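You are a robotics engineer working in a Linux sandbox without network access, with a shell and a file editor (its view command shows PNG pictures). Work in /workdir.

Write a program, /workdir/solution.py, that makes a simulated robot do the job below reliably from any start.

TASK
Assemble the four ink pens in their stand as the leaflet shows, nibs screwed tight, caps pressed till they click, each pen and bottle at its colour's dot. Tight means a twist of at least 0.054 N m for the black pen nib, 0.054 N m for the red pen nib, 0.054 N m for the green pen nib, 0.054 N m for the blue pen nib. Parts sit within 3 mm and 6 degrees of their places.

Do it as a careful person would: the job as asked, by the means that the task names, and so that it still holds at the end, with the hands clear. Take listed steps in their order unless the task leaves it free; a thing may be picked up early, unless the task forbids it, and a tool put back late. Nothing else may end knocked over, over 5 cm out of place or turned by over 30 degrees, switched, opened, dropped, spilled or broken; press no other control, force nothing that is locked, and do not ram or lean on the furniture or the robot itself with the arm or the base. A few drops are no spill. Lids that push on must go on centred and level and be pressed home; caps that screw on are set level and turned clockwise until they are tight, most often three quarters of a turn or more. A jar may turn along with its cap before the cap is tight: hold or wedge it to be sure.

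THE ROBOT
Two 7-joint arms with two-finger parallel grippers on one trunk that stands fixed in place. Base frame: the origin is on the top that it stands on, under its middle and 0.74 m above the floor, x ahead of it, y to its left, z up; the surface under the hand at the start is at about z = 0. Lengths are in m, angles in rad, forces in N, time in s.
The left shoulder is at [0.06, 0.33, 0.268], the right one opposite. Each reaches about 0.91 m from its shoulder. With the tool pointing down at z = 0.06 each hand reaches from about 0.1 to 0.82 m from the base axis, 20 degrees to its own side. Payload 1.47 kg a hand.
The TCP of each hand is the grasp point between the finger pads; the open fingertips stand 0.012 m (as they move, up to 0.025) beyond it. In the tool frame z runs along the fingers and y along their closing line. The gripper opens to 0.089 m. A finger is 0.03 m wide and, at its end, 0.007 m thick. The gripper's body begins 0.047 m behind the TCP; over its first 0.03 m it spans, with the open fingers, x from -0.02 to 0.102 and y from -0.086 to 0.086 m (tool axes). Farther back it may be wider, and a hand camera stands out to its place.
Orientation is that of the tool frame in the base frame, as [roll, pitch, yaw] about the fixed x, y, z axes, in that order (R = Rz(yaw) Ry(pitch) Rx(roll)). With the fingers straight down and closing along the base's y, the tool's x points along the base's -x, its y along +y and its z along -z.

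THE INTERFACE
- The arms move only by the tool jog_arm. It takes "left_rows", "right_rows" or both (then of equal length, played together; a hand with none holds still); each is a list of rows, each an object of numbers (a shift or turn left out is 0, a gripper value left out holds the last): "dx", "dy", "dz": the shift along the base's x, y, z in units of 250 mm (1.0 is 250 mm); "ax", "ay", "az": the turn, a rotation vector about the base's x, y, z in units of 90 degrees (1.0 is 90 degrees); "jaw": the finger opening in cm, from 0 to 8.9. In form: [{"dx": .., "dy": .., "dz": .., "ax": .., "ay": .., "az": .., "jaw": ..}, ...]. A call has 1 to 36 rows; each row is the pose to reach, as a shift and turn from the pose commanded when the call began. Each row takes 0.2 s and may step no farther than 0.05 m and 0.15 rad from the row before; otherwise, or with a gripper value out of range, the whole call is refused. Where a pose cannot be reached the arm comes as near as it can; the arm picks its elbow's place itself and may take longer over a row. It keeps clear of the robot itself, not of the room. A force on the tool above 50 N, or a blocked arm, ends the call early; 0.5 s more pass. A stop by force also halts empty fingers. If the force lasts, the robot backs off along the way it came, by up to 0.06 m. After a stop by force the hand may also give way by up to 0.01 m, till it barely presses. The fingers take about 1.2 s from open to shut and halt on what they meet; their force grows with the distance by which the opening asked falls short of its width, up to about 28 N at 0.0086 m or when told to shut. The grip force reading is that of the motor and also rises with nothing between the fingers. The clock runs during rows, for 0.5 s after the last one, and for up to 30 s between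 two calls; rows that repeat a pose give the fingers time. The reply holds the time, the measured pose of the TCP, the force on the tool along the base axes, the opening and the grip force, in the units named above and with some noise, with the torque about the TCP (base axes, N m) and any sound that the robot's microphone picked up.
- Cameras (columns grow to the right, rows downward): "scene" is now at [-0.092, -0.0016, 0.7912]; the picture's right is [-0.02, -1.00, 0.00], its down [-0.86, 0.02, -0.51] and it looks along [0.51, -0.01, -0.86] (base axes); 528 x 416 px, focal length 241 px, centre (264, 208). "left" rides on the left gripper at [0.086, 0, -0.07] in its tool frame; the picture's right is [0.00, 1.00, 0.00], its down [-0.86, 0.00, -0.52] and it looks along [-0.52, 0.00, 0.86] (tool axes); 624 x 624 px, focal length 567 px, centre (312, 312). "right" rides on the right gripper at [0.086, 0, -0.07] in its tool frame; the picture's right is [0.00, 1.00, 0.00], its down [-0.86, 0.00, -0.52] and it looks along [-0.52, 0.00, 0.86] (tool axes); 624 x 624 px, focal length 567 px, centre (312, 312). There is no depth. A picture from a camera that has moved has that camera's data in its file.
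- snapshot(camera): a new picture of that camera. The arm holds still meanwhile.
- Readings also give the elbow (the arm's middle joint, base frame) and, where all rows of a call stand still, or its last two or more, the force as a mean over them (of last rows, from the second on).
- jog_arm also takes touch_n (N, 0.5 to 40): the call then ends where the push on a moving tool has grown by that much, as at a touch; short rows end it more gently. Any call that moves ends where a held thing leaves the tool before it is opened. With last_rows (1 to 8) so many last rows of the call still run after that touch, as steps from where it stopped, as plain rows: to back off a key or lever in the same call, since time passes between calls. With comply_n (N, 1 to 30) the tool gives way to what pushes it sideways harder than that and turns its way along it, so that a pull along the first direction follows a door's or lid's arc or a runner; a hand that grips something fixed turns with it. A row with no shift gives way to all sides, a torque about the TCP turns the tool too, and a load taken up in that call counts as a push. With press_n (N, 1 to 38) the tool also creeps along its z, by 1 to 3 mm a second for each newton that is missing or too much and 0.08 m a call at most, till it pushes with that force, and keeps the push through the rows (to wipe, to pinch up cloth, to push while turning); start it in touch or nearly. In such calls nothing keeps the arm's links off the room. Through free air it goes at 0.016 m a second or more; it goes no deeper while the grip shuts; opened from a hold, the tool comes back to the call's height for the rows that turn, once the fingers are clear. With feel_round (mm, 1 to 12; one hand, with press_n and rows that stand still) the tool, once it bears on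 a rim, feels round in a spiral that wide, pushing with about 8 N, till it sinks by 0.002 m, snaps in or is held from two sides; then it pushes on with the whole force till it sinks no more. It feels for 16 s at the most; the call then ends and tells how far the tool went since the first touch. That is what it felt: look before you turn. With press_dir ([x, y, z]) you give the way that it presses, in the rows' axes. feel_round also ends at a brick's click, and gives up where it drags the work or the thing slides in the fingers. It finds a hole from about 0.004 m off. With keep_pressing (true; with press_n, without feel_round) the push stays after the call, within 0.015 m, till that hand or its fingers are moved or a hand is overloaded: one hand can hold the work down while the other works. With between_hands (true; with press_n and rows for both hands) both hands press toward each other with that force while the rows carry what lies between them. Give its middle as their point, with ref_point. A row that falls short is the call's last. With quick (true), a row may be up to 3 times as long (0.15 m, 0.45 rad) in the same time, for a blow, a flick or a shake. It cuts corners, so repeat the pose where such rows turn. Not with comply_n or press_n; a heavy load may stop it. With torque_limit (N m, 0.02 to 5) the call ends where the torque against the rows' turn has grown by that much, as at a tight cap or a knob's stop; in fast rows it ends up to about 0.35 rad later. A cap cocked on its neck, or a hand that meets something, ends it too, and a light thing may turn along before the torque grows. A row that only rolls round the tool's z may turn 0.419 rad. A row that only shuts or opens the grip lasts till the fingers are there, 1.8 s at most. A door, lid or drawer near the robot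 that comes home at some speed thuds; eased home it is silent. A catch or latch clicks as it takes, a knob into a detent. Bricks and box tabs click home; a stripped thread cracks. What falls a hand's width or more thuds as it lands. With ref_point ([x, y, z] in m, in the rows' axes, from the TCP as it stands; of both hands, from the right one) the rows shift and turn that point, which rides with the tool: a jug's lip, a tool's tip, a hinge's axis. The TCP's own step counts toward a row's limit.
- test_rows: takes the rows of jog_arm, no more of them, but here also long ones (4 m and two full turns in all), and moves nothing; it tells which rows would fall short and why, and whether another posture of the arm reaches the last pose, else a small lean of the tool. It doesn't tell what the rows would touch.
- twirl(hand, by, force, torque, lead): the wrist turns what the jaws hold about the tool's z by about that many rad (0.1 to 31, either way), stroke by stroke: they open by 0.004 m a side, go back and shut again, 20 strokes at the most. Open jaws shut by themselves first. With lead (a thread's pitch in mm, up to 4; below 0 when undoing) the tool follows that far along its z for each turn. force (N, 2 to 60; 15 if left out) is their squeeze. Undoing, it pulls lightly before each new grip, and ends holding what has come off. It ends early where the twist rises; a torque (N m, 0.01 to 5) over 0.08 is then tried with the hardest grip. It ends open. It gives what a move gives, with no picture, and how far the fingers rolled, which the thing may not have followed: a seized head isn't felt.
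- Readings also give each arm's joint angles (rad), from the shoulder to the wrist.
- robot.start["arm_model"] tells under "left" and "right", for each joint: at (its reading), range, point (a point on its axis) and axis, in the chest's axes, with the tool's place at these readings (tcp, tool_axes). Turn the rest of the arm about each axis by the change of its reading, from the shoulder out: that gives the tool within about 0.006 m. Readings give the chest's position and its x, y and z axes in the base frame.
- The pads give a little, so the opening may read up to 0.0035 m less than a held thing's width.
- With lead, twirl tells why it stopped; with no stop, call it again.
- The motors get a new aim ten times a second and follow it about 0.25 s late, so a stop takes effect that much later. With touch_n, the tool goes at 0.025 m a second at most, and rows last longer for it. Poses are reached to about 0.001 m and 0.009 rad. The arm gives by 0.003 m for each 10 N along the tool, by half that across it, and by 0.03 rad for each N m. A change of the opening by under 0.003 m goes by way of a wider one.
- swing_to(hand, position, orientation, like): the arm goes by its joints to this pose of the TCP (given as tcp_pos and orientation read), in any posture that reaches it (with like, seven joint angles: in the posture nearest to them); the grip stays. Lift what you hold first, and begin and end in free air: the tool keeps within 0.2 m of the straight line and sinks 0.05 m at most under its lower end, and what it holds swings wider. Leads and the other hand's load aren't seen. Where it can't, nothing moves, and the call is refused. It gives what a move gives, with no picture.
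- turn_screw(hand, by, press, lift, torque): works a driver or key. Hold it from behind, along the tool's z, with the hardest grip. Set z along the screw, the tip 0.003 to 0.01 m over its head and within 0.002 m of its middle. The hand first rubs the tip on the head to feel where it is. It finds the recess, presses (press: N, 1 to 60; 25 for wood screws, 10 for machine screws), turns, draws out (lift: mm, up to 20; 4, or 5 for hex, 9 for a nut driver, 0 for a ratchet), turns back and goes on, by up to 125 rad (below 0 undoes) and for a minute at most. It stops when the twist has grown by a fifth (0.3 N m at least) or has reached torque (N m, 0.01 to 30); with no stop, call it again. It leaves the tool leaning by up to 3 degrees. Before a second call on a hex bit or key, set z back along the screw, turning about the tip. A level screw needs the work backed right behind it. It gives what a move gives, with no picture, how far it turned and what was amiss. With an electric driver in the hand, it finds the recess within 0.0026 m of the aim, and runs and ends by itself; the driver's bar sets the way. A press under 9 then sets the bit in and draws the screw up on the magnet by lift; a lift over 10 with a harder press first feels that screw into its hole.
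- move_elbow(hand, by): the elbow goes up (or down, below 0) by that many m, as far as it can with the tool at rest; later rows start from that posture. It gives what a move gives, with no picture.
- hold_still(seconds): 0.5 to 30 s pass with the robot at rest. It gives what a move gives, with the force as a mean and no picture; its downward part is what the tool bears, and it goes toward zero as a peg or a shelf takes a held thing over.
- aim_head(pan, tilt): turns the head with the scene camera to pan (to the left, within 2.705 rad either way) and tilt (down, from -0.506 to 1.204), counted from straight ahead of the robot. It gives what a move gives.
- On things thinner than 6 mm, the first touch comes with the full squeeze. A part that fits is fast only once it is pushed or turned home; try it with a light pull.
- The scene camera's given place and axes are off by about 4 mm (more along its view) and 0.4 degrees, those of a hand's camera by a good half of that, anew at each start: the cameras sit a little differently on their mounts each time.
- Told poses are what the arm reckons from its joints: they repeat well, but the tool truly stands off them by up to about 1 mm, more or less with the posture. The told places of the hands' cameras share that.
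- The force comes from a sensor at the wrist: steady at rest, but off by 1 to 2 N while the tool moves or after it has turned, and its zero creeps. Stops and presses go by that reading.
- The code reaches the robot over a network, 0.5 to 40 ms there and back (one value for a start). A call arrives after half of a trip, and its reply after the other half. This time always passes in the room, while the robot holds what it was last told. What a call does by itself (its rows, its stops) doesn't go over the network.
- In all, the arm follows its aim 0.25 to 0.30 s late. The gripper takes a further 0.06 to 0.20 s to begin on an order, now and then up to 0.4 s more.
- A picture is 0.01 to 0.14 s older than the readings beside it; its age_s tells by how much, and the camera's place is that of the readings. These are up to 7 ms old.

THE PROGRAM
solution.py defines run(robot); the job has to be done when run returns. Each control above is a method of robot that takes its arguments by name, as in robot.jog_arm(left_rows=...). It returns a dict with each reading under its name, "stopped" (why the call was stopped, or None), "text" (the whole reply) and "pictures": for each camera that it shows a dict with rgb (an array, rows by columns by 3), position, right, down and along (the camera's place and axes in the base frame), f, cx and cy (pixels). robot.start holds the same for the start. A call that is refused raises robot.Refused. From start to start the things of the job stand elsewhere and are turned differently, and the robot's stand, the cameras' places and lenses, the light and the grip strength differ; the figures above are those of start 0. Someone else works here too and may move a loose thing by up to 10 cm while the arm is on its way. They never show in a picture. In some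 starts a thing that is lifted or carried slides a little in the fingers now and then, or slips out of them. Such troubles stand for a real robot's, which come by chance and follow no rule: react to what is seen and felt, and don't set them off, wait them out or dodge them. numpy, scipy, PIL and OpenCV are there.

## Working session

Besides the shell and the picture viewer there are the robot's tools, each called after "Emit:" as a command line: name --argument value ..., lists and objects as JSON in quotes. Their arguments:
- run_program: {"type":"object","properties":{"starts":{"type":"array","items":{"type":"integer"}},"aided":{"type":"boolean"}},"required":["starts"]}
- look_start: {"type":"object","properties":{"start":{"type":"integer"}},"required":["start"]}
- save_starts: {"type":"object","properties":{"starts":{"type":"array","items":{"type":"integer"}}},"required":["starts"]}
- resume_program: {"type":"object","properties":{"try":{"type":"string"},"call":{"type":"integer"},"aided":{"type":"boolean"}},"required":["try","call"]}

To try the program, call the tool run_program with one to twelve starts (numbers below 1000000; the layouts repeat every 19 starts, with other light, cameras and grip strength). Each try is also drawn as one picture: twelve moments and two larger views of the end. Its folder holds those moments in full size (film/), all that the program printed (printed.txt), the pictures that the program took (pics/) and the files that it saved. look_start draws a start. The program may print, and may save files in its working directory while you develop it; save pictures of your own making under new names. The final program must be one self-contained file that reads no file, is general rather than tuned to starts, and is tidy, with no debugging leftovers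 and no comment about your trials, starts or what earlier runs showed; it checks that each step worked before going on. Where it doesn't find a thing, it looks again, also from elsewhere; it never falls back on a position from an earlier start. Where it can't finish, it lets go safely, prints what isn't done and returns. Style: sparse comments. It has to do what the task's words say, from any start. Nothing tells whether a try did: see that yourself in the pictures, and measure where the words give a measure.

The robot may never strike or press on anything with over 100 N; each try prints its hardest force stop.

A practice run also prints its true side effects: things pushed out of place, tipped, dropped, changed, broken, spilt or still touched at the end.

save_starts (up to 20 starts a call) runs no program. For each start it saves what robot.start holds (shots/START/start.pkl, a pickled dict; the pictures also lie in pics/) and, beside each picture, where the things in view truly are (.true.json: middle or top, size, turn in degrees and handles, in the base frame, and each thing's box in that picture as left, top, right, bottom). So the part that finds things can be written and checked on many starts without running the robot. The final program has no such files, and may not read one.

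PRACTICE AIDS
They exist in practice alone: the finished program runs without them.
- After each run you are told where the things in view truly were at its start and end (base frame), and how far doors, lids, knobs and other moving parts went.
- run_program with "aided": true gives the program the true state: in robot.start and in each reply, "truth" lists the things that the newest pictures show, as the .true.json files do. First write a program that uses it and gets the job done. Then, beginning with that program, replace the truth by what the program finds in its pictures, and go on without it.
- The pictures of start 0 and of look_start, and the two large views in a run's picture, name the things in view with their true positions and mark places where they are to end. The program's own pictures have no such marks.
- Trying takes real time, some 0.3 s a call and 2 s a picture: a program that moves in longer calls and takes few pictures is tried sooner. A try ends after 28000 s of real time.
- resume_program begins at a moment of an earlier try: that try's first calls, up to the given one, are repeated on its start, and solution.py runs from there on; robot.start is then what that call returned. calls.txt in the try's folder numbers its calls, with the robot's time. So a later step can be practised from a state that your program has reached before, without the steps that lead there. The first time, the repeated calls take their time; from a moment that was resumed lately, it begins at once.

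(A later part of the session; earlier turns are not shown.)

```bash
cd /workdir && cat dev/src/40_arm.py dev/src/50_plan.py
```

```text
# ---------------------------------------------------------------- arms

class Trouble(Exception):
    """A step went wrong; the job looks again and retries."""


class Missing(Trouble):
    """A whole search did not bring a part to light."""


class Link:
    """The robot's controls together with its newest readings."""

    def __init__(self, robot):
        self.robot = robot
        self.readings = dict(robot.start)
        self.clicks = 0

    def call(self, control, **arguments):
        try:
            reply = getattr(self.robot, control)(**arguments)
        except self.robot.Refused as refusal:
            raise Trouble(f"{control} was refused: {refusal}") from refusal
        self.readings.update(reply)
        self.clicks += any(line.startswith("heard") and ("snap" in line or "click" in line)
                           for line in reply.get("text", "").splitlines())
        return reply


class Chain:
    """An arm's kinematics."""

    def __init__(self, model, chest):
        self.at = np.array(model["at"])
        self.limits = np.array(model["range"])
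        self.points = chest(model["point"])
        self.axes = unit(np.array(model["axis"]) @ chest.R.T)
        axes = Rotation.from_matrix(np.transpose(model["tool_axes"])).as_matrix()
        self.tool = chest @ Pose(np.array(model["tcp"]), axes)
        self.shoulder = self.points[0]

    def forward(self, joints):
        R, p = np.eye(3), np.zeros(3)
        points, axes = [], []
        for point, axis, angle in zip(self.points, self.axes, joints - self.at):
            points.append(R @ point + p)
            axes.append(R @ axis)
            R = R @ turn(axis * angle)
            p = points[-1] - R @ point
        return Pose(p, R) @ self.tool, np.array(points), np.array(axes)

    def solve(self, goal, joints):
        """Joint angles near the given ones, leaning to a raised elbow; None if the goal is out of reach."""
        for round_ in range(12):
            tool, points, axes = self.forward(joints)
            error = np.r_[goal.p - tool.p, 0.3 * cv2.Rodrigues(goal.R @ tool.R.T)[0][:, 0]]
            if round_ and norm(error) < 1.5 * MM:
                return joints
            slopes = np.vstack([np.cross(axes, tool.p - points).T, 0.3 * axes.T])
            drift = np.zeros(7)
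            drift[2] = -np.clip(0.5 * joints[2], -0.2, 0.2) if round_ == 0 else 0
            step = drift + slopes.T @ np.linalg.solve(slopes @ slopes.T + 2e-4 * np.eye(6), error - slopes @ drift)
            joints = joints + step / max(1, norm(step) / 0.5)
        return None

    def posture(self, goal):
        """The natural joint angles for a pose, elbow up; None if it has none within the limits."""
        yaw, lean = yaw_and_lean(goal)
        wrist = goal.p - 0.25 * goal.axis
        azimuth = bearing(wrist - self.shoulder)
        senses = np.sign(self.axes[:, 2])
        joints = np.array([senses[0] * azimuth, -0.3, 0, 2.5, 0, 0.85, senses[6] * wrap(yaw - azimuth - PI)])
        for share in np.linspace(0, 1, int(norm(lean) / 0.4) + 1)[::-1]:
            solved = self.solve(goal.turned(-share * lean, wrist), joints)
            joints = joints if solved is None else solved
        joints[6] = wrap(joints[6])
        return joints if solved is not None and self.room(joints).min() > 0.04 else None

    def room(self, joints):
        """Each joint's distance from its nearer limit."""
        return np.minimum(joints - self.limits[:, 0], self.limits[:, 1] - joints)


def tool_pose(position, yaw, lean=(0, 0, 0)):
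    """The tool pointing down with its camera facing along yaw, then leant by a level rotation vector."""
    return Pose(np.asarray(position, float), turn(lean) @ yawed(yaw) @ DOWN)


def yaw_and_lean(pose):
    lean = swing(-UP, pose.axis)
    return bearing(-(turn(-lean) @ pose.R)[:, 0]), lean


def view_pose(target, yaw, slant, distance):
    """The tool's pose at which its camera faces the target, at this slant from the vertical."""
    tool = tool_pose(np.zeros(3), yaw, np.cross(heading(yaw), UP) * (slant - CAMERA_LEAN))
    sight = heading(yaw) * np.sin(slant) - UP * np.cos(slant)
    return tool.shifted(target - sight * distance - tool(CAMERA_AT))


def straight(start, goal, step=0.04, angle=0.13):
    """Poses along a straight move. The last step is short, as the arm lands truest after a short one."""
    shift, rotation = goal.p - start.p, turn_vector(goal.R @ start.R.T)
    count = max(1, int(np.ceil(max(norm(shift) / step, norm(rotation) / angle) - 1e-6)))
    shares = list(np.arange(1, count + 1) / count)
    last = 1 / max(norm(shift) / (3 * MM), norm(rotation) / 0.03, 1e-6)
    if last < 0.55 / count:
        shares.insert(-1, 1 - last)
    return [Pose(start.p + s * shift, turn(s * rotation) @ start.R) for s in shares]


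class Arm:
    """One arm. Its poses are in the frame that both arms share after calibration."""

    def __init__(self, link, side):
        self.link, self.side = link, side
        self.sense = 1 if side == "left" else -1
        chest = Pose(np.array(link.readings["chest position"]), np.array(link.readings["chest axes"]).T)
        self.chain = Chain(link.readings["arm_model"][side], chest)
        self.mount = Pose(np.zeros(3), np.eye(3))
        self.offset = np.zeros(3)
        self.white = np.ones(3)
        self.calibrated = False
        self.commanded, self.arrivals = self.told, 1
        self.held = None
        self.parked = False

    def read(self, name):
        return np.array(self.link.readings[f"{self.side}_{name}"], float)

    @property
    def told(self):
        return Pose(self.read("tcp_pos"), Rotation.from_euler("xyz", self.read("orientation")).as_matrix())

    @property
    def pose(self):
        return self.told.shifted(self.offset)

    @property
    def aim(self):
        return self.commanded.shifted(self.offset)

    @property
    def joints(self):
        return self.read("joint angles")

    @property
    def opening(self):
        return float(self.read("opening"))

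    @property
    def holds(self):
        return self.opening > 0.5 * self.held.shape.width

    def rows(self, poses, jaw=None):
        rows = []
        for pose in poses:
            values = np.r_[(pose.p - self.aim.p) / 0.25, turn_vector(pose.R @ self.aim.R.T) / (PI / 2)]
            rows.append(dict(zip(("dx", "dy", "dz", "ax", "ay", "az"), values.tolist())))
            if jaw is not None:
                rows[-1]["jaw"] = round(float(jaw) * 100, 3)
        return {f"{self.side}_rows": rows}

    def follow(self, poses, jaw=None, **options):
        """Plays the poses as rows and keeps track of the pose that is then commanded."""
        for first in range(0, len(poses), 36):
            batch = poses[first:first + 36]
            way = [self.aim] + batch
            reply = self.link.call("jog_arm", **self.rows(batch, jaw), **options)
            if "press_n" in options or "comply_n" in options:
                self.forget_aim()
            elif reply["stopped"]:
                self.commanded = self.nearest_on(way).shifted(-self.offset)
            else:
                self.commanded = batch[-1].shifted(-self.offset)
            self.refine_aim(moved=norm(way[0].p - way[-1].p) > 2 * MM and not options)
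            if reply["stopped"]:
                break
        return reply

    def nearest_on(self, way):
        fine = [pose for a, b in zip(way, way[1:]) for pose in straight(a, b, 0.4 * MM, 0.004)]
        here = self.pose
        return min(fine, key=lambda pose: norm(pose.p - here.p) + 0.05 * norm(pose.R - here.R))

    def forget_aim(self):
        self.commanded, self.arrivals = self.told, 1

    def refine_aim(self, moved):
        shift, rotation = self.told.p - self.commanded.p, turn_vector(self.told.R @ self.commanded.R.T)
        if norm(self.read("ft_force")) > 3.5:
            return
        if norm(shift) > 3 * MM or norm(rotation) > 0.03:
            self.forget_aim()
        elif moved:
            self.arrivals += 1
            gain = max(1 / self.arrivals, 0.1)
            self.commanded = Pose(self.commanded.p + gain * shift, turn(gain * rotation) @ self.commanded.R)

    def move(self, goal, step=0.04, **options):
        return self.follow(straight(self.aim, goal, step), **options)

    def set_jaw(self, opening):
        return self.follow([self.aim], jaw=opening)

    def look(self):
        return Picture(self.link.call("snapshot", camera=self.side)["pictures"][self.side], self)


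# ---------------------------------------------------------------- keeping clear

SAFE_HEIGHT = 0.105
TIP_GAP = 1.5 * MM
JAW_MARGIN = 10 * MM
WIDE_OPEN = 0.089
GRIPS = {"barrel": (56, 64), "cartridge": (59,), "nib": (7, 10.5, 14), "cap": (20, 27), "bottle": (26, 31)}
PINCHES = [(0, aside * MM) for aside in (0, 7, -7, 13, -13)] + [(tilt, 0) for tilt in (0.35, -0.35, 0.7, -0.7)]


def block_points(outline, top, spacing=5 * MM):
    (x0, y0, _), (x1, y1, _) = outline.min(0), outline.max(0)
    xs, ys = (np.linspace(a, b, int((b - a) / spacing) + 2) for a, b in ((x0, x1), (y0, y1)))
    return np.array([(x, y, -depth) for x in xs for y in ys
                     for depth in (np.arange(0, top, spacing) if x in (x0, x1) or y in (y0, y1) else [0])])


def skin_points(shape):
    heights = np.linspace(0, shape.length, int(shape.length / (5 * MM)) + 2)
    return np.vstack([circle(np.interp(z, *shape.profile.T), z, 12) for z in heights])


SKINS = {kind: skin_points(shape) for kind, shape in SHAPES.items()}
SKINS["stand"] = np.vstack([block_points(STAND_OUTLINE, STAND_TOP)]
                           + [block_points(rectangle(-18, 6, y, y + 22) * MM, MM) - UP * 0.02 for y in (-190, 168)])
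SKINS["rack"] = block_points(HOLDER_OUTLINE, RACK_TOP)
SKINS["board"] = np.vstack([block_points(HOLDER_OUTLINE, BOARD_TOP)]
                           + [circle(r * MM, z * MM, 8) + peg for peg in HOLDER_GRID for r, z in ((6, 5), (6, 10), (2, 10))])
SKINS["leaflet"] = np.array([(x, y, z) for y in np.linspace(-0.21, 0.21, 29) for share in np.linspace(0, 1, 20)
                             for x, z in ((0.139 * share, 0.265 * share), (0.193 - 0.1 * share, 0.18 * share))])


def box_gap(points, boxes):
    """The least distance from the points to the boxes."""
    if not len(points):
        return np.inf
    beyond = np.maximum(boxes[:, None, 0] - points, points - boxes[:, None, 1])
    return float((np.linalg.norm(np.maximum(beyond, 0), axis=-1) + np.minimum(beyond.max(-1), 0)).min())


def clearance(tool, boxes, obstacles, within=0.03):
    """How far boxes that ride with the tool stay from the obstacles, up to `within`."""
    local = tool.inverse()(obstacles)
    near = ((local > boxes[:, 0].min(0) - within) & (local < boxes[:, 1].max(0) + within)).all(1)
    return min(within, box_gap(local[near], boxes))


def lowest(tool, boxes):
    return float(tool.p[2] + np.minimum(boxes[:, 0] * tool.R[2], boxes[:, 1] * tool.R[2]).sum(1).min())


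def link_balls(chain, joints):
    """Centres of balls that cover the wrist and the forearm."""
    tool, points, _ = chain.forward(joints)
    bend = tool.p - tool.axis * ((tool.p - points[5]) @ tool.axis)
    corners = [points[6], bend, points[5], points[3]]
    return np.vstack([np.linspace(a, b, n) for a, b, n in zip(corners, corners[1:], (3, 3, 8))])


def link_clearance(chain, joints, obstacles, radius=0.06):
    balls = link_balls(chain, joints)
    near = obstacles[obstacles[:, 2] > balls[:, 2].min() - radius - 0.04]
    apart = np.linalg.norm(balls[:, None] - near, axis=-1).min() if len(near) else np.inf
    return min(apart, balls[:, 2].min()) - radius


def sweep(arm, start, goal, laps):
    """Poses from start to goal, curving round the shoulder; laps adds whole turns of the wrist."""
    shoulder = arm.chain.shoulder * [1, 1, 0]
    ends = []
    for pose in (start, goal):
        yaw, lean = yaw_and_lean(pose)
        ends.append(np.r_[norm((pose.p - shoulder)[:2]), bearing(pose.p - shoulder), pose.p[2], yaw, lean])
    change = ends[1] - ends[0]
    change[3] = wrap(change[3]) + 2 * PI * laps
    length = norm([change[0], change[1] * max(ends[0][0], ends[1][0]), change[2]])
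    count = max(1, int(np.ceil(max(length / (0.022 if arm.held else 0.04), (abs(change[3]) + norm(change[4:])) / 0.14))))
    steps = ends[0] + np.outer(np.arange(1, count + 1) / count, change)
    return [tool_pose(shoulder + s[0] * heading(s[1]) + s[2] * UP, s[3], s[4:]) for s in steps]


def postures(chain, joints, poses):
    """The joint angles at each of the poses in turn, or None."""
    found = []
    for pose in poses:
        joints = chain.solve(pose, joints)
        if joints is None:
            return None
        found.append(joints)
    return np.array(found)


def strain(chain, joints):
    """A cost for postures near the joints' limits."""
    return float((ramp(chain.room(joints), np.array([0.5, 0.4, 0.5, 0.25, 0.5, 0.4, 1.0]), -0.1) ** 2).sum())


def hand_boxes(jaw, held=None):
    boxes = [finger_boxes(jaw), BODY_BOXES]
    if held:
        skin = held.pose(SKINS[held.kind])
        boxes.append([[skin.min(0), skin.max(0)]])
    return np.vstack(boxes)


def arm_skin(arm):
    ball = 0.06 * unit(np.array([v for v in itertools.product((-1.0, 0, 1), repeat=3) if any(v)]))
    corners = np.vstack([box_corners(box) for box in hand_boxes(arm.opening, arm.held)])
    return np.vstack([(link_balls(arm.chain, arm.joints)[:, None] + ball).reshape(-1, 3),
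                      (arm.pose(corners)[:, None] + 0.3 * ball[::2]).reshape(-1, 3)])


def route(arm, goal, obstacles, jaw):
    """Poses that go up, across above all loose things, and down to the goal; None if there is no way."""
    start, chain = arm.aim, arm.chain
    boxes = hand_boxes(jaw, arm.held)
    least = np.minimum(chain.room(arm.joints) - 0.05, 0.02)
    ways = []
    for laps in sorted((-1, 0, 1), key=lambda n: len(sweep(arm, start, goal, n)))[:2]:
        flat = [start] + sweep(arm, start, goal, laps)
        bottoms = [lowest(pose, boxes) for pose in flat]
        for height in np.arange(SAFE_HEIGHT, 0.4, 0.015):
            over = [pose.shifted(UP * max(0, height - bottom)) for pose, bottom in zip(flat, bottoms)]
            if any(clearance(pose, boxes, obstacles) < 0.016 for pose in over):
                continue
            angles = postures(chain, arm.joints, over + [goal])
            if angles is None or (chain.room(angles[-1]) < [0.01] * 6 + [-0.2]).any():
                break
            if (chain.room(angles)[:, :6] < least[:6]).any():
                continue
            if min(link_clearance(chain, joints, obstacles) for joints in angles[1:]) > 0.005:
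                rising = straight(start, over[0]) if height > bottoms[0] + MM else []
                sinking = (over[-1:] + straight(over[-1], goal) if height > bottoms[-1] + 4 * MM
                           else straight(over[-2], goal))
                poses = rising + over[1:-1] + sinking
                ways.append((strain(chain, angles[-1]) + 0.01 * len(poses), poses))
                break
    return min(ways, key=lambda way: way[0])[1] if ways else None


def standing_grasps(part):
    """Grasps with their costs. A tilted hand, held back a little, gets at parts close to the arm's own base."""
    tip = fingertip(part.shape.width)
    yaws = part.pose.yaw + np.radians(np.arange(0, 360, 60 if part.kind == "barrel" else 15))
    slants = [(0, 0)] + list(itertools.product((0.25, -0.25, 0.5, -0.5, 0.75, -0.75, 1, -1), (0, 7 * MM)))
    for yaw, (tilt, back), (rank, height) in itertools.product(yaws, slants, enumerate(GRIPS[part.kind])):
        tool = tool_pose(part.at(height * MM + tip), yaw)
        tool = tool.turned(tool.R[:, 1] * tilt, part.at((height + 8) * MM))
        yield 0.4 * rank + 3 * abs(tilt) + 100 * back, tool.shifted(-back * unit(tool.axis * [1, 1, 0]))


def pinch(point, yaw, tilt, width, floor, aside=0.0):
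    """The tool with the lowest part of its pads round this point, as deep as the floor allows."""
    tool = tool_pose(np.zeros(3), yaw, np.cross(UP, heading(yaw)) * tilt)
    depth = min(point[2] - floor(point)[0] - TIP_GAP, 9 * MM)
    return tool.shifted(point - depth * UP - tool([aside - np.sign(tilt) * PAD_HALF, 0, fingertip(width)]))


def lying_grasps(part, floor):
    """The hand leans over the part's top end, so that it need not turn quite level to hold the part upright."""
    start, way, slope = GRIPS[part.kind][-1] * MM, bearing(part.pose.axis), np.arcsin(part.pose.axis[2])
    depth = min(part.at(start + 6 * MM)[2] - floor(part.at(start + 6 * MM))[0] - TIP_GAP, 9 * MM)
    for camera, lean in itertools.product((1, -1), np.radians([10, 20, 30, 40, 50, 60])):
        angle = lean + slope
        if 0.02 < angle < 1.2 and depth > MM:
            point = part.at(start + min(depth / np.tan(angle), 2 * PAD_HALF * np.cos(angle) - 9 * MM))
            yield abs(angle - 0.5), pinch(point, way + PI * (camera < 0), camera * lean, part.shape.width, floor)


def any_grasps(part, floor):
    """Grasps that are good enough to move the part elsewhere, however it lies."""
    stout = part.shape.profile[part.shape.profile[:, 1] > 0.95 * part.shape.radius, 0]
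    step = 180 if abs(part.pose.axis[2]) < 0.95 else 15
    yaws = bearing(part.pose.axis) + np.radians(np.arange(0, 360, step))
    for height, yaw, (tilt, aside) in itertools.product(np.linspace(stout[0] + 6 * MM, stout[-1] - 6 * MM, 5), yaws, PINCHES):
        point = part.at(height)
        if part.top - point[2] < 0.045 and point[2] > floor(point)[0] + 3 * MM:
            cost = 20 * abs(height - stout.mean()) + 2 * abs(tilt) + 40 * abs(aside)
            yield cost, pinch(point, yaw, tilt, part.shape.width, floor, aside)


def gripped(part, tool, opening=0.0):
    """The part in the tool's frame once the fingers have centred it; the opening tells flats from corners."""
    pose = tool.inverse() @ part.pose
    waist = pose.p + pose.axis * ((PAD_MIDDLE - pose.p) @ pose.axis)
    pose = pose.turned(swing(pose.axis, unit(pose.axis * [1, 0, 1])), waist).shifted(waist * [0, -1, 0])
    across = turn(pose.axis * PI / 6 * (opening > part.shape.width + 1.5 * MM))[:, 1]
    return part.placed(Pose(pose.p, np.column_stack([np.cross(across, pose.axis), across, pose.axis])))
```

```bash
cd /workdir && cat dev/src/55_scene.py dev/src/60_hands.py
```

```text
# ---------------------------------------------------------------- the scene

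WORK_AREA = np.array([0.4, 0.6])
ALL_PARTS = (list(itertools.product(("barrel", "cartridge", "nib", "cap"), INKS))
             + [("bottle", filling) for filling in FILLINGS])
RESTING_TILTS = {"barrel": [90], "cartridge": [90], "nib": [90, 108], "cap": [90], "bottle": [90]}


class Scene:
    """Where things were last seen."""

    def __init__(self, stand):
        self.fixtures = {"stand": stand}
        self.places = {}
        self.parts = {}
        self.lost = {}
        self.seated = set()

    @property
    def stand(self):
        return self.fixtures["stand"]

    def put(self, part):
        self.lost.pop(part.key, None)
        self.parts[part.key] = part

    def lose(self, key):
        """The part has to be seen again; until then the hands keep clear of its last place."""
        if key in self.parts:
            self.lost[key] = self.parts.pop(key)

    def place_leaflet(self, pictures):
        leaflet = find_leaflet(pictures)
        if leaflet:
            self.fixtures["leaflet"] = leaflet

    def blocks(self):
        return [(self.fixtures[name], outline) for name, outline in OUTLINES.items() if name in self.fixtures]

    def floor(self, points):
        """The height of the surface under each point."""
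        points = np.atleast_2d(points)
        heights = np.zeros(len(points))
        for pose, outline in self.blocks():
            local = pose.inverse()(points)
            heights[((local > outline.min(0) - 3 * MM) & (local < outline.max(0) + 3 * MM))[:, :2].all(1)] = pose.p[2]
        return heights

    def on_table(self, points, margin=0.0):
        return (np.abs(self.stand.inverse()(points)[:, :2]) < WORK_AREA + margin).all(1)

    def sunk(self, part):
        """How deep a standing part is in a hole."""
        depth = self.floor(part.pose.p)[0] - part.pose.p[2]
        return min(depth, 22 * MM) if part.upright and depth > 5 * MM else 0.0

    def others(self, key):
        return [part for part in self.parts.values() if part.key != key]

    def obstacles(self, but=None):
        return np.vstack([pose(SKINS[name]) for name, pose in self.fixtures.items()]
                         + [part.pose(SKINS[part.kind]) for key, part in (self.parts | self.lost).items() if key != but])

    def evidence(self, pictures, parts):
        evidence = Evidence(pictures)
        if "leaflet" in self.fixtures:
            evidence.cover(self.fixtures["leaflet"](LEAFLET_PRINT))
        for y in np.r_[PEN_HOLES, WELLS]:
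            for spot in STAND_MARKS:
                evidence.cover(self.stand(spot + [0, y, 0]))
        for pose, outline in self.blocks():
            evidence.cover_shade(pose(outline) * [1, 1, 0])
        for part in parts:
            evidence.account_for(part)
        return evidence

    def likeness(self, part, evidence):
        score, views = evidence.likeness(telltales(*part.key, self.sunk(part)), part.pose.p[None], part.pose.axis[None])
        return float(score[0]), float(views[0])

    def fit(self, part, pictures, slack=2 * MM, free=False):
        """The part fitted to the pictures' edges, and the share of its edges that was found."""
        def place(x, _=None):
            return part.pose.turned(x[3:], part.middle).shifted(x[:3])

        lift, lean = (slack, 0.1) if free else (0.4 * MM, 0.004)
        spin = 0.1 if part.kind == "barrel" or not part.upright else 1e-3
        reach = int(np.clip(2.5 * slack * max(picture.scale(part.middle) for picture in pictures), 5, 24))
        sunk = self.sunk(part)
        x, support = fit_edges(part.shape, pictures, place, [slack, slack, lift, lean, lean, spin], (reach, 4, 3),
                               self.others(part.key), part.pose.p[2] + sunk + MM if sunk else -1)
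        return part.placed(place(x)), support

    def guesses(self, kind, height, blobs, leaning):
        """Ways in which a part could make these blobs: rows of its point at this height, its bearing and its tilt.

        Each set of rows comes with their spread and with how deep the part is then in a hole.
        """
        def rows(tilt, z):
            spots = np.array([picture.on_plane(centre, z) for picture, centre in blobs]).reshape(-1, 3)
            ways = np.arange(18) * PI / 9 if tilt else [0]
            return np.array([(*spot, way, tilt) for spot in spots[self.on_table(spots)] for way in ways]).reshape(-1, 5)

        for tilt, floor in itertools.product(np.radians([0] + RESTING_TILTS[kind]), (0, BOARD_TOP, RACK_TOP, STAND_TOP)):
            resting = rows(tilt, floor + ((SHAPES[kind].profile - [height, 0]) @ [-np.cos(tilt), np.sin(tilt)]).max())
            yield resting[np.abs(self.floor(resting[:, :3]) - floor) < MM], [3 * MM, 3 * MM, 0, 0.12, 0], 0.0
        if "rack" in self.fixtures and kind in ("barrel", "cartridge"):
            rack, sunk = self.fixtures["rack"], RACK_TOP - RACK_FLOOR
            holes = rack(HOLDER_GRID + UP * (height - sunk))
            yield np.array([(*hole, rack.yaw, 0) for hole in holes]), [MM, MM, 0, 0, 0], sunk
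        if leaning:
            grid = itertools.product(np.radians(np.arange(20, 170, 20)), np.arange(0.012, 0.07, 0.01))
            yield np.vstack([rows(tilt, z) for tilt, z in grid]), [4 * MM, 4 * MM, 4 * MM, 0.15, 0.15], 0.0

    def candidates(self, evidence, colour, kinds, leaning):
        """Parts that would explain the blobs of this paint, the likeliest first, and whether their tilt is free."""
        def merit(rows):
            axes = directions(rows[:, 3], rows[:, 4])
            return evidence.likeness(telltales(kind, colour, sunk), rows[:, :3] - height * axes, axes)[0]

        blobs, ranked = list(evidence.blobs(colour)), []
        for kind in sorted(set(kinds)):
            height = telltales(kind, colour)[0][0][[0, -1], 0].mean()
            for rows, spread, sunk in self.guesses(kind, height, blobs, kind == leaning):
                merits = np.concatenate([[]] + [merit(rows[i:i + 4000]) for i in range(0, len(rows), 4000)])
                rows = rows[np.argsort(-merits)[:np.sum(merits > 0.22)]]
                while len(rows):
                    near, free = np.linalg.norm(rows[:, :2] - rows[0, :2], axis=1) < 0.02, spread[4] > 0
                    row, score = climb(merit, rows[near][:200], np.array(spread), *((6, 100) if free else (3, 30)))
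                    ranked.append((score, Part(kind, colour, resting_pose(row[:3], height, *row[3:])), free))
                    rows = rows[~near]
        ranked.sort(key=lambda entry: -entry[0])
        return [(part, free) for score, part, free in ranked if score > 0.3
                and not any(s > score + 0.2 and norm(rival.middle - part.middle) < 0.02 for s, rival, _ in ranked)][:30]

    def settle(self, part, pictures, free):
        """Fits the part as resting on its surface, or as leaning on something if that fits clearly better."""
        fits = [(part, 0.0) if free else self.fit(part, pictures)]
        doubtful = free or 0.35 < fits[0][1] < 0.8 and not self.sunk(part)
        if doubtful and sum(picture.shows(part.middle)[0] for picture in pictures) > 1:
            leaning, support = self.fit(fits[0][0], pictures, 4 * MM, free=True)
            fits.append((leaning, support - 0.1))
        part, support = max(fits, key=lambda fit: fit[1])
        return part, support - 0.1 * (part.pose.axis[2] < -0.95)

    def spot_parts(self, pictures, known=(), wanted=(None, None)):
        """The parts that the pictures show besides the known ones. The wanted one may lean any way."""
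        def rating(fit):
            score, views = self.likeness(fit[0], evidence)
            return (score + fit[1] + 0.2 * min(views, 2)) * (score > 0.3 and fit[1] > 0.5 and views > 0.4)

        evidence = self.evidence(pictures, known)
        taken, found = {part.key for part in known}, []
        for colour in ("green", "blue", "red", "black"):
            for _ in range(3):
                keys = [key for key in ALL_PARTS
                        if key not in taken and colour == ("black" if key[0] == "bottle" else key[1])]
                candidates = self.candidates(evidence, colour, [kind for kind, _ in keys], wanted in keys and wanted[0])
                fits = [self.settle(option, pictures, free) for part, free in candidates
                        for option in lookalikes(part, pictures) if option.key in keys]
                count = len(found)
                while fits and rating(best := max(fits, key=rating)):
                    note("  spotted", best[0], self.likeness(best[0], evidence), best[1])
                    found.append(best[0])
                    taken.add(best[0].key)
                    evidence.account_for(best[0])
                    fits = [fit for fit in fits if fit[0].key not in taken]
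                if len(found) == count:
                    break
        return found

    def confirm(self, part, pictures, slack=2 * MM):
        """The part refitted, if the pictures show it where it is thought to be."""
        fitted, support = self.fit(part, pictures, slack)
        score, views = self.likeness(fitted, Evidence(pictures))
        note("  confirm", part, (fitted.middle - part.middle) * 1000, score, views, support)
        return fitted if score > 0.2 and support > 0.4 and score + support > 0.85 else None

    def confirm_seated(self, part, pictures, highest=0.0):
        """The part refitted, if the pictures show it in this seat, or perched over it up to that height."""
        def place(x, _=None):
            return start.turned([x[3], x[4], 0], start.p).shifted(x[:3])

        fits, lean = [], 0.04 if len(pictures) > 1 else 0.006
        for rise in np.arange(0, max(highest - part.pose.p[2], MM), 4 * MM):
            start = part.pose.shifted(UP * rise)
            x, support = fit_edges(part.shape, pictures, place, [0.7 * MM, 0.7 * MM, 1.5 * MM, lean, lean], (10, 4, 3),
                                   self.others(part.key), STAND_TOP + MM)
            fits.append((support - 0.1 * (rise > 0), part.placed(place(x))))
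        support, fitted = max(fits, key=lambda fit: fit[0])
        score = self.likeness(fitted, Evidence(pictures))[0]
        note("  seated?", part, (fitted.middle - part.middle) * 1000, fitted.pose.axis * 1000, score, support, len(pictures))
        return fitted if support > 0.6 and (score > 0.2 or part.kind == "cartridge") else None

    def update(self, pictures, wanted=(None, None)):
        for name, pose in find_holders(pictures).items():
            if norm(self.fixtures.get(name, pose).p - pose.p) < 0.2:
                self.fixtures[name] = pose
        for key, part in list(self.parts.items()):
            if key not in self.seated and self.likeness(part, Evidence(pictures))[1] > 0.8:
                self.lose(key)
        for part in self.spot_parts(pictures, list(self.parts.values()), wanted):
            self.put(part)


# ---------------------------------------------------------------- moving and looking

CALIBRATION_VIEWS = ((1.0, 0.85, 0.23), (1.2, 0.15, 0.24), (2.7, 0.54, 0.2), (4.1, 0.3, 0.3), (4.2, 0.62, 0.2))
SURVEY_VIEWS = ((1.0, 0.7, 0.34), (1.6, 0.2, 0.45), (2.2, 0.7, 0.34))


class Worker:
    """The two arms at the table. One works at a time while the other waits aside."""

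    def __init__(self, robot):
        self.link = Link(robot)
        self.arms = [Arm(self.link, "left"), Arm(self.link, "right")]
        self.scene = None
        self.random = np.random.default_rng(0)
        posts = [arm.chain.shoulder * [1, 1, 0] for arm in self.arms] + [HEAD_POST]
        self.body = np.vstack([circle(np.interp(z, [0, 0.16], [0.07, 0.054]), z, 32) + post
                               for post in posts for z in np.arange(0, 0.35, 0.012)])

    def other(self, arm):
        return self.arms[arm is self.arms[0]]

    def nearest_arms(self, point):
        """The arms that can work at this point without coming near the other one, the nearer first."""
        near, far = sorted(self.arms, key=lambda arm: abs(point[1] - arm.chain.shoulder[1]))
        shared = near.sense * (point[1] - self.scene.stand.p[1]) < 0.22 and norm((point - near.chain.shoulder)[:2]) > 0.22
        return [near, far] if shared else [near]

    def obstacles(self, but=None):
        return np.vstack([self.body, self.scene.obstacles(but)]) if self.scene else self.body

    def effort(self, arm, tool, obstacles):
        """How awkward this pose is for the arm; infinite if it is out of reach or too near to something."""
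        joints = arm.chain.posture(tool)
        if joints is None or self.scene and not self.scene.on_table(link_balls(arm.chain, joints), 0.04).all():
            return np.inf
        gap = link_clearance(arm.chain, joints, obstacles)
        return strain(arm.chain, joints) + float(ramp(gap, 0.04, 0.01)) if gap > 0.01 else np.inf

    def travel(self, arm, goal, jaw=None):
        obstacles = np.vstack([self.obstacles(), arm_skin(self.other(arm))])
        poses = route(arm, goal, obstacles, jaw or arm.opening)
        if poses is None:
            raise Trouble(f"the {arm.side} arm has no clear way")
        stopped = arm.follow(poses, jaw)["stopped"]
        if stopped or norm(arm.pose.p - goal.p) > 5 * MM:
            raise Trouble(f"the {arm.side} arm did not arrive ({stopped})")
        natural = arm.chain.posture(goal)
        if natural is not None:
            sag = arm.chain.forward(natural)[1][3, 2] - arm.chain.forward(arm.joints)[1][3, 2]
            if sag > 0.025:
                self.link.call("move_elbow", hand=arm.side, by=float(sag))

    def park(self, arm):
        if not arm.parked:
            aside = max(0.36, 0.47 + arm.sense * self.scene.stand.p[1]) if self.scene else 0.42
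            self.travel(arm, tool_pose([0.33, arm.sense * aside, 0.33], arm.sense * 1.9), WIDE_OPEN)
            arm.parked = True

    def go(self, arm, goal, jaw=None):
        self.park(self.other(arm))
        arm.parked = False
        self.travel(arm, goal, jaw)

    def view(self, arm, target, turned, slant, distance):
        """A picture of the target as near to the wished-for view as the arm can take it, in a list of one or none."""
        azimuth, obstacles, boxes = bearing(target - arm.chain.shoulder), self.obstacles(), hand_boxes(WIDE_OPEN)
        for (slant, distance), more in itertools.product(((slant, distance), (slant, distance + 0.07), (0.85, 0.3)),
                                                         (0, 0.4, -0.4, 0.8, 1.4, 2.2, 3.0)):
            tool = view_pose(target, azimuth + arm.sense * (turned + more), slant, distance)
            if (lowest(tool, boxes) > 0.08 and clearance(tool, boxes, obstacles) > 0.025
                    and self.effort(arm, tool, obstacles) < 1):
                try:
                    self.go(arm, tool, WIDE_OPEN)
                except Trouble as trouble:
                    note("view:", trouble)
                    continue
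                return [arm.look()]
        note("no view", arm.side, target, turned)
        return []

    def views(self, arm, target, wishes, more=0.0):
        return [picture for turned, *rest in wishes for picture in self.view(arm, target, turned + more, *rest)]

    def find_bearings(self):
        """Finds the stand and the leaflet, and calibrates both hand cameras on the stand."""
        for x, y in ((0.31, -0.02), (0.31, 0.15), (0.31, -0.2), (0.42, 0.0), (0.22, 0.0)):
            pictures = self.view(self.arms[y < -0.1], np.array([x, y, 0.03]), 0.95, 0.2, 0.46)
            stand = pictures and find_stand(pictures[0])
            if stand:
                break
        else:
            raise Trouble("the stand is not in sight")
        self.scene = scene = Scene(level(*stand.p[:2], STAND_TOP, stand.yaw))
        self.arms[1].parked = False
        pictures += self.look_behind_stand(self.arms[0])
        scene.place_leaflet(pictures)
        for arm in self.arms:
            self.calibrate(arm)
            own = [picture for picture in pictures if picture.side == arm.side]
            for picture in own:
                picture.correct(arm)
            pictures += self.views(arm, scene.stand([0.02, 0.32 * arm.sense, 0]), SURVEY_VIEWS)
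            if not own:
                pictures += self.look_behind_stand(arm)
        scene.place_leaflet(pictures)
        scene.update(pictures)

    def look_behind_stand(self, arm):
        return [picture for y, turned in ((0.1, 1.0), (-0.1, 0.8))
                for picture in self.view(arm, self.scene.stand([0.12, y * arm.sense, 0]), turned, 0.5, 0.45)]

    def calibrate(self, arm):
        scene, pictures = self.scene, []
        for more in (0.0, 0.5, -0.3):
            pictures += self.views(arm, scene.stand([-0.01, 0, 0]), CALIBRATION_VIEWS, more)
            mount, stand, support = calibrate(pictures, scene.stand)
            note("cal", arm.side, mount.p * 1000, turn_vector(mount.R) * 1000, stand.p * 1000, stand.yaw, support, len(pictures))
            if support > 0.7 and len(pictures) > 3:
                break
        else:
            raise Trouble(f"the {arm.side} camera does not show the stand clearly")
        if not self.other(arm).calibrated:
            scene.fixtures["stand"] = level(*stand.p[:2], STAND_TOP, stand.yaw)
        arm.mount, arm.offset, arm.calibrated = mount, scene.stand.p - stand.p, True
        for picture in pictures:
            picture.correct(arm)
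        arm.white = white_balance(pictures, scene.stand)
        for picture in pictures:
            picture.correct(arm)
        scene.places = read_dots(pictures, scene.stand)

    def look_at(self, target, wishes, more=0.0):
        pictures = []
        for arm in self.nearest_arms(target):
            if len(pictures) < 2:
                pictures += self.views(arm, target, wishes, more)
        return pictures

    def search(self, key, near):
        """Looks round the table, first near this point, until the part is seen."""
        spots = self.scene.stand([(x, y, 0) for x in (-0.12, 0.12) for y in (-0.46, -0.23, 0, 0.23, 0.46)])
        spots = sorted(spots, key=lambda spot: norm(spot - near))
        for spot, more in [(near, 0.0), (near, 2.8)] + [(spot, self.random.uniform(0, 3)) for spot in spots]:
            if pictures := self.look_at(spot * [1, 1, 0] + 0.02 * UP, SURVEY_VIEWS, more):
                self.scene.update(pictures, key)
            if key in self.scene.parts:
                return
        raise Missing("it is nowhere in sight")
```

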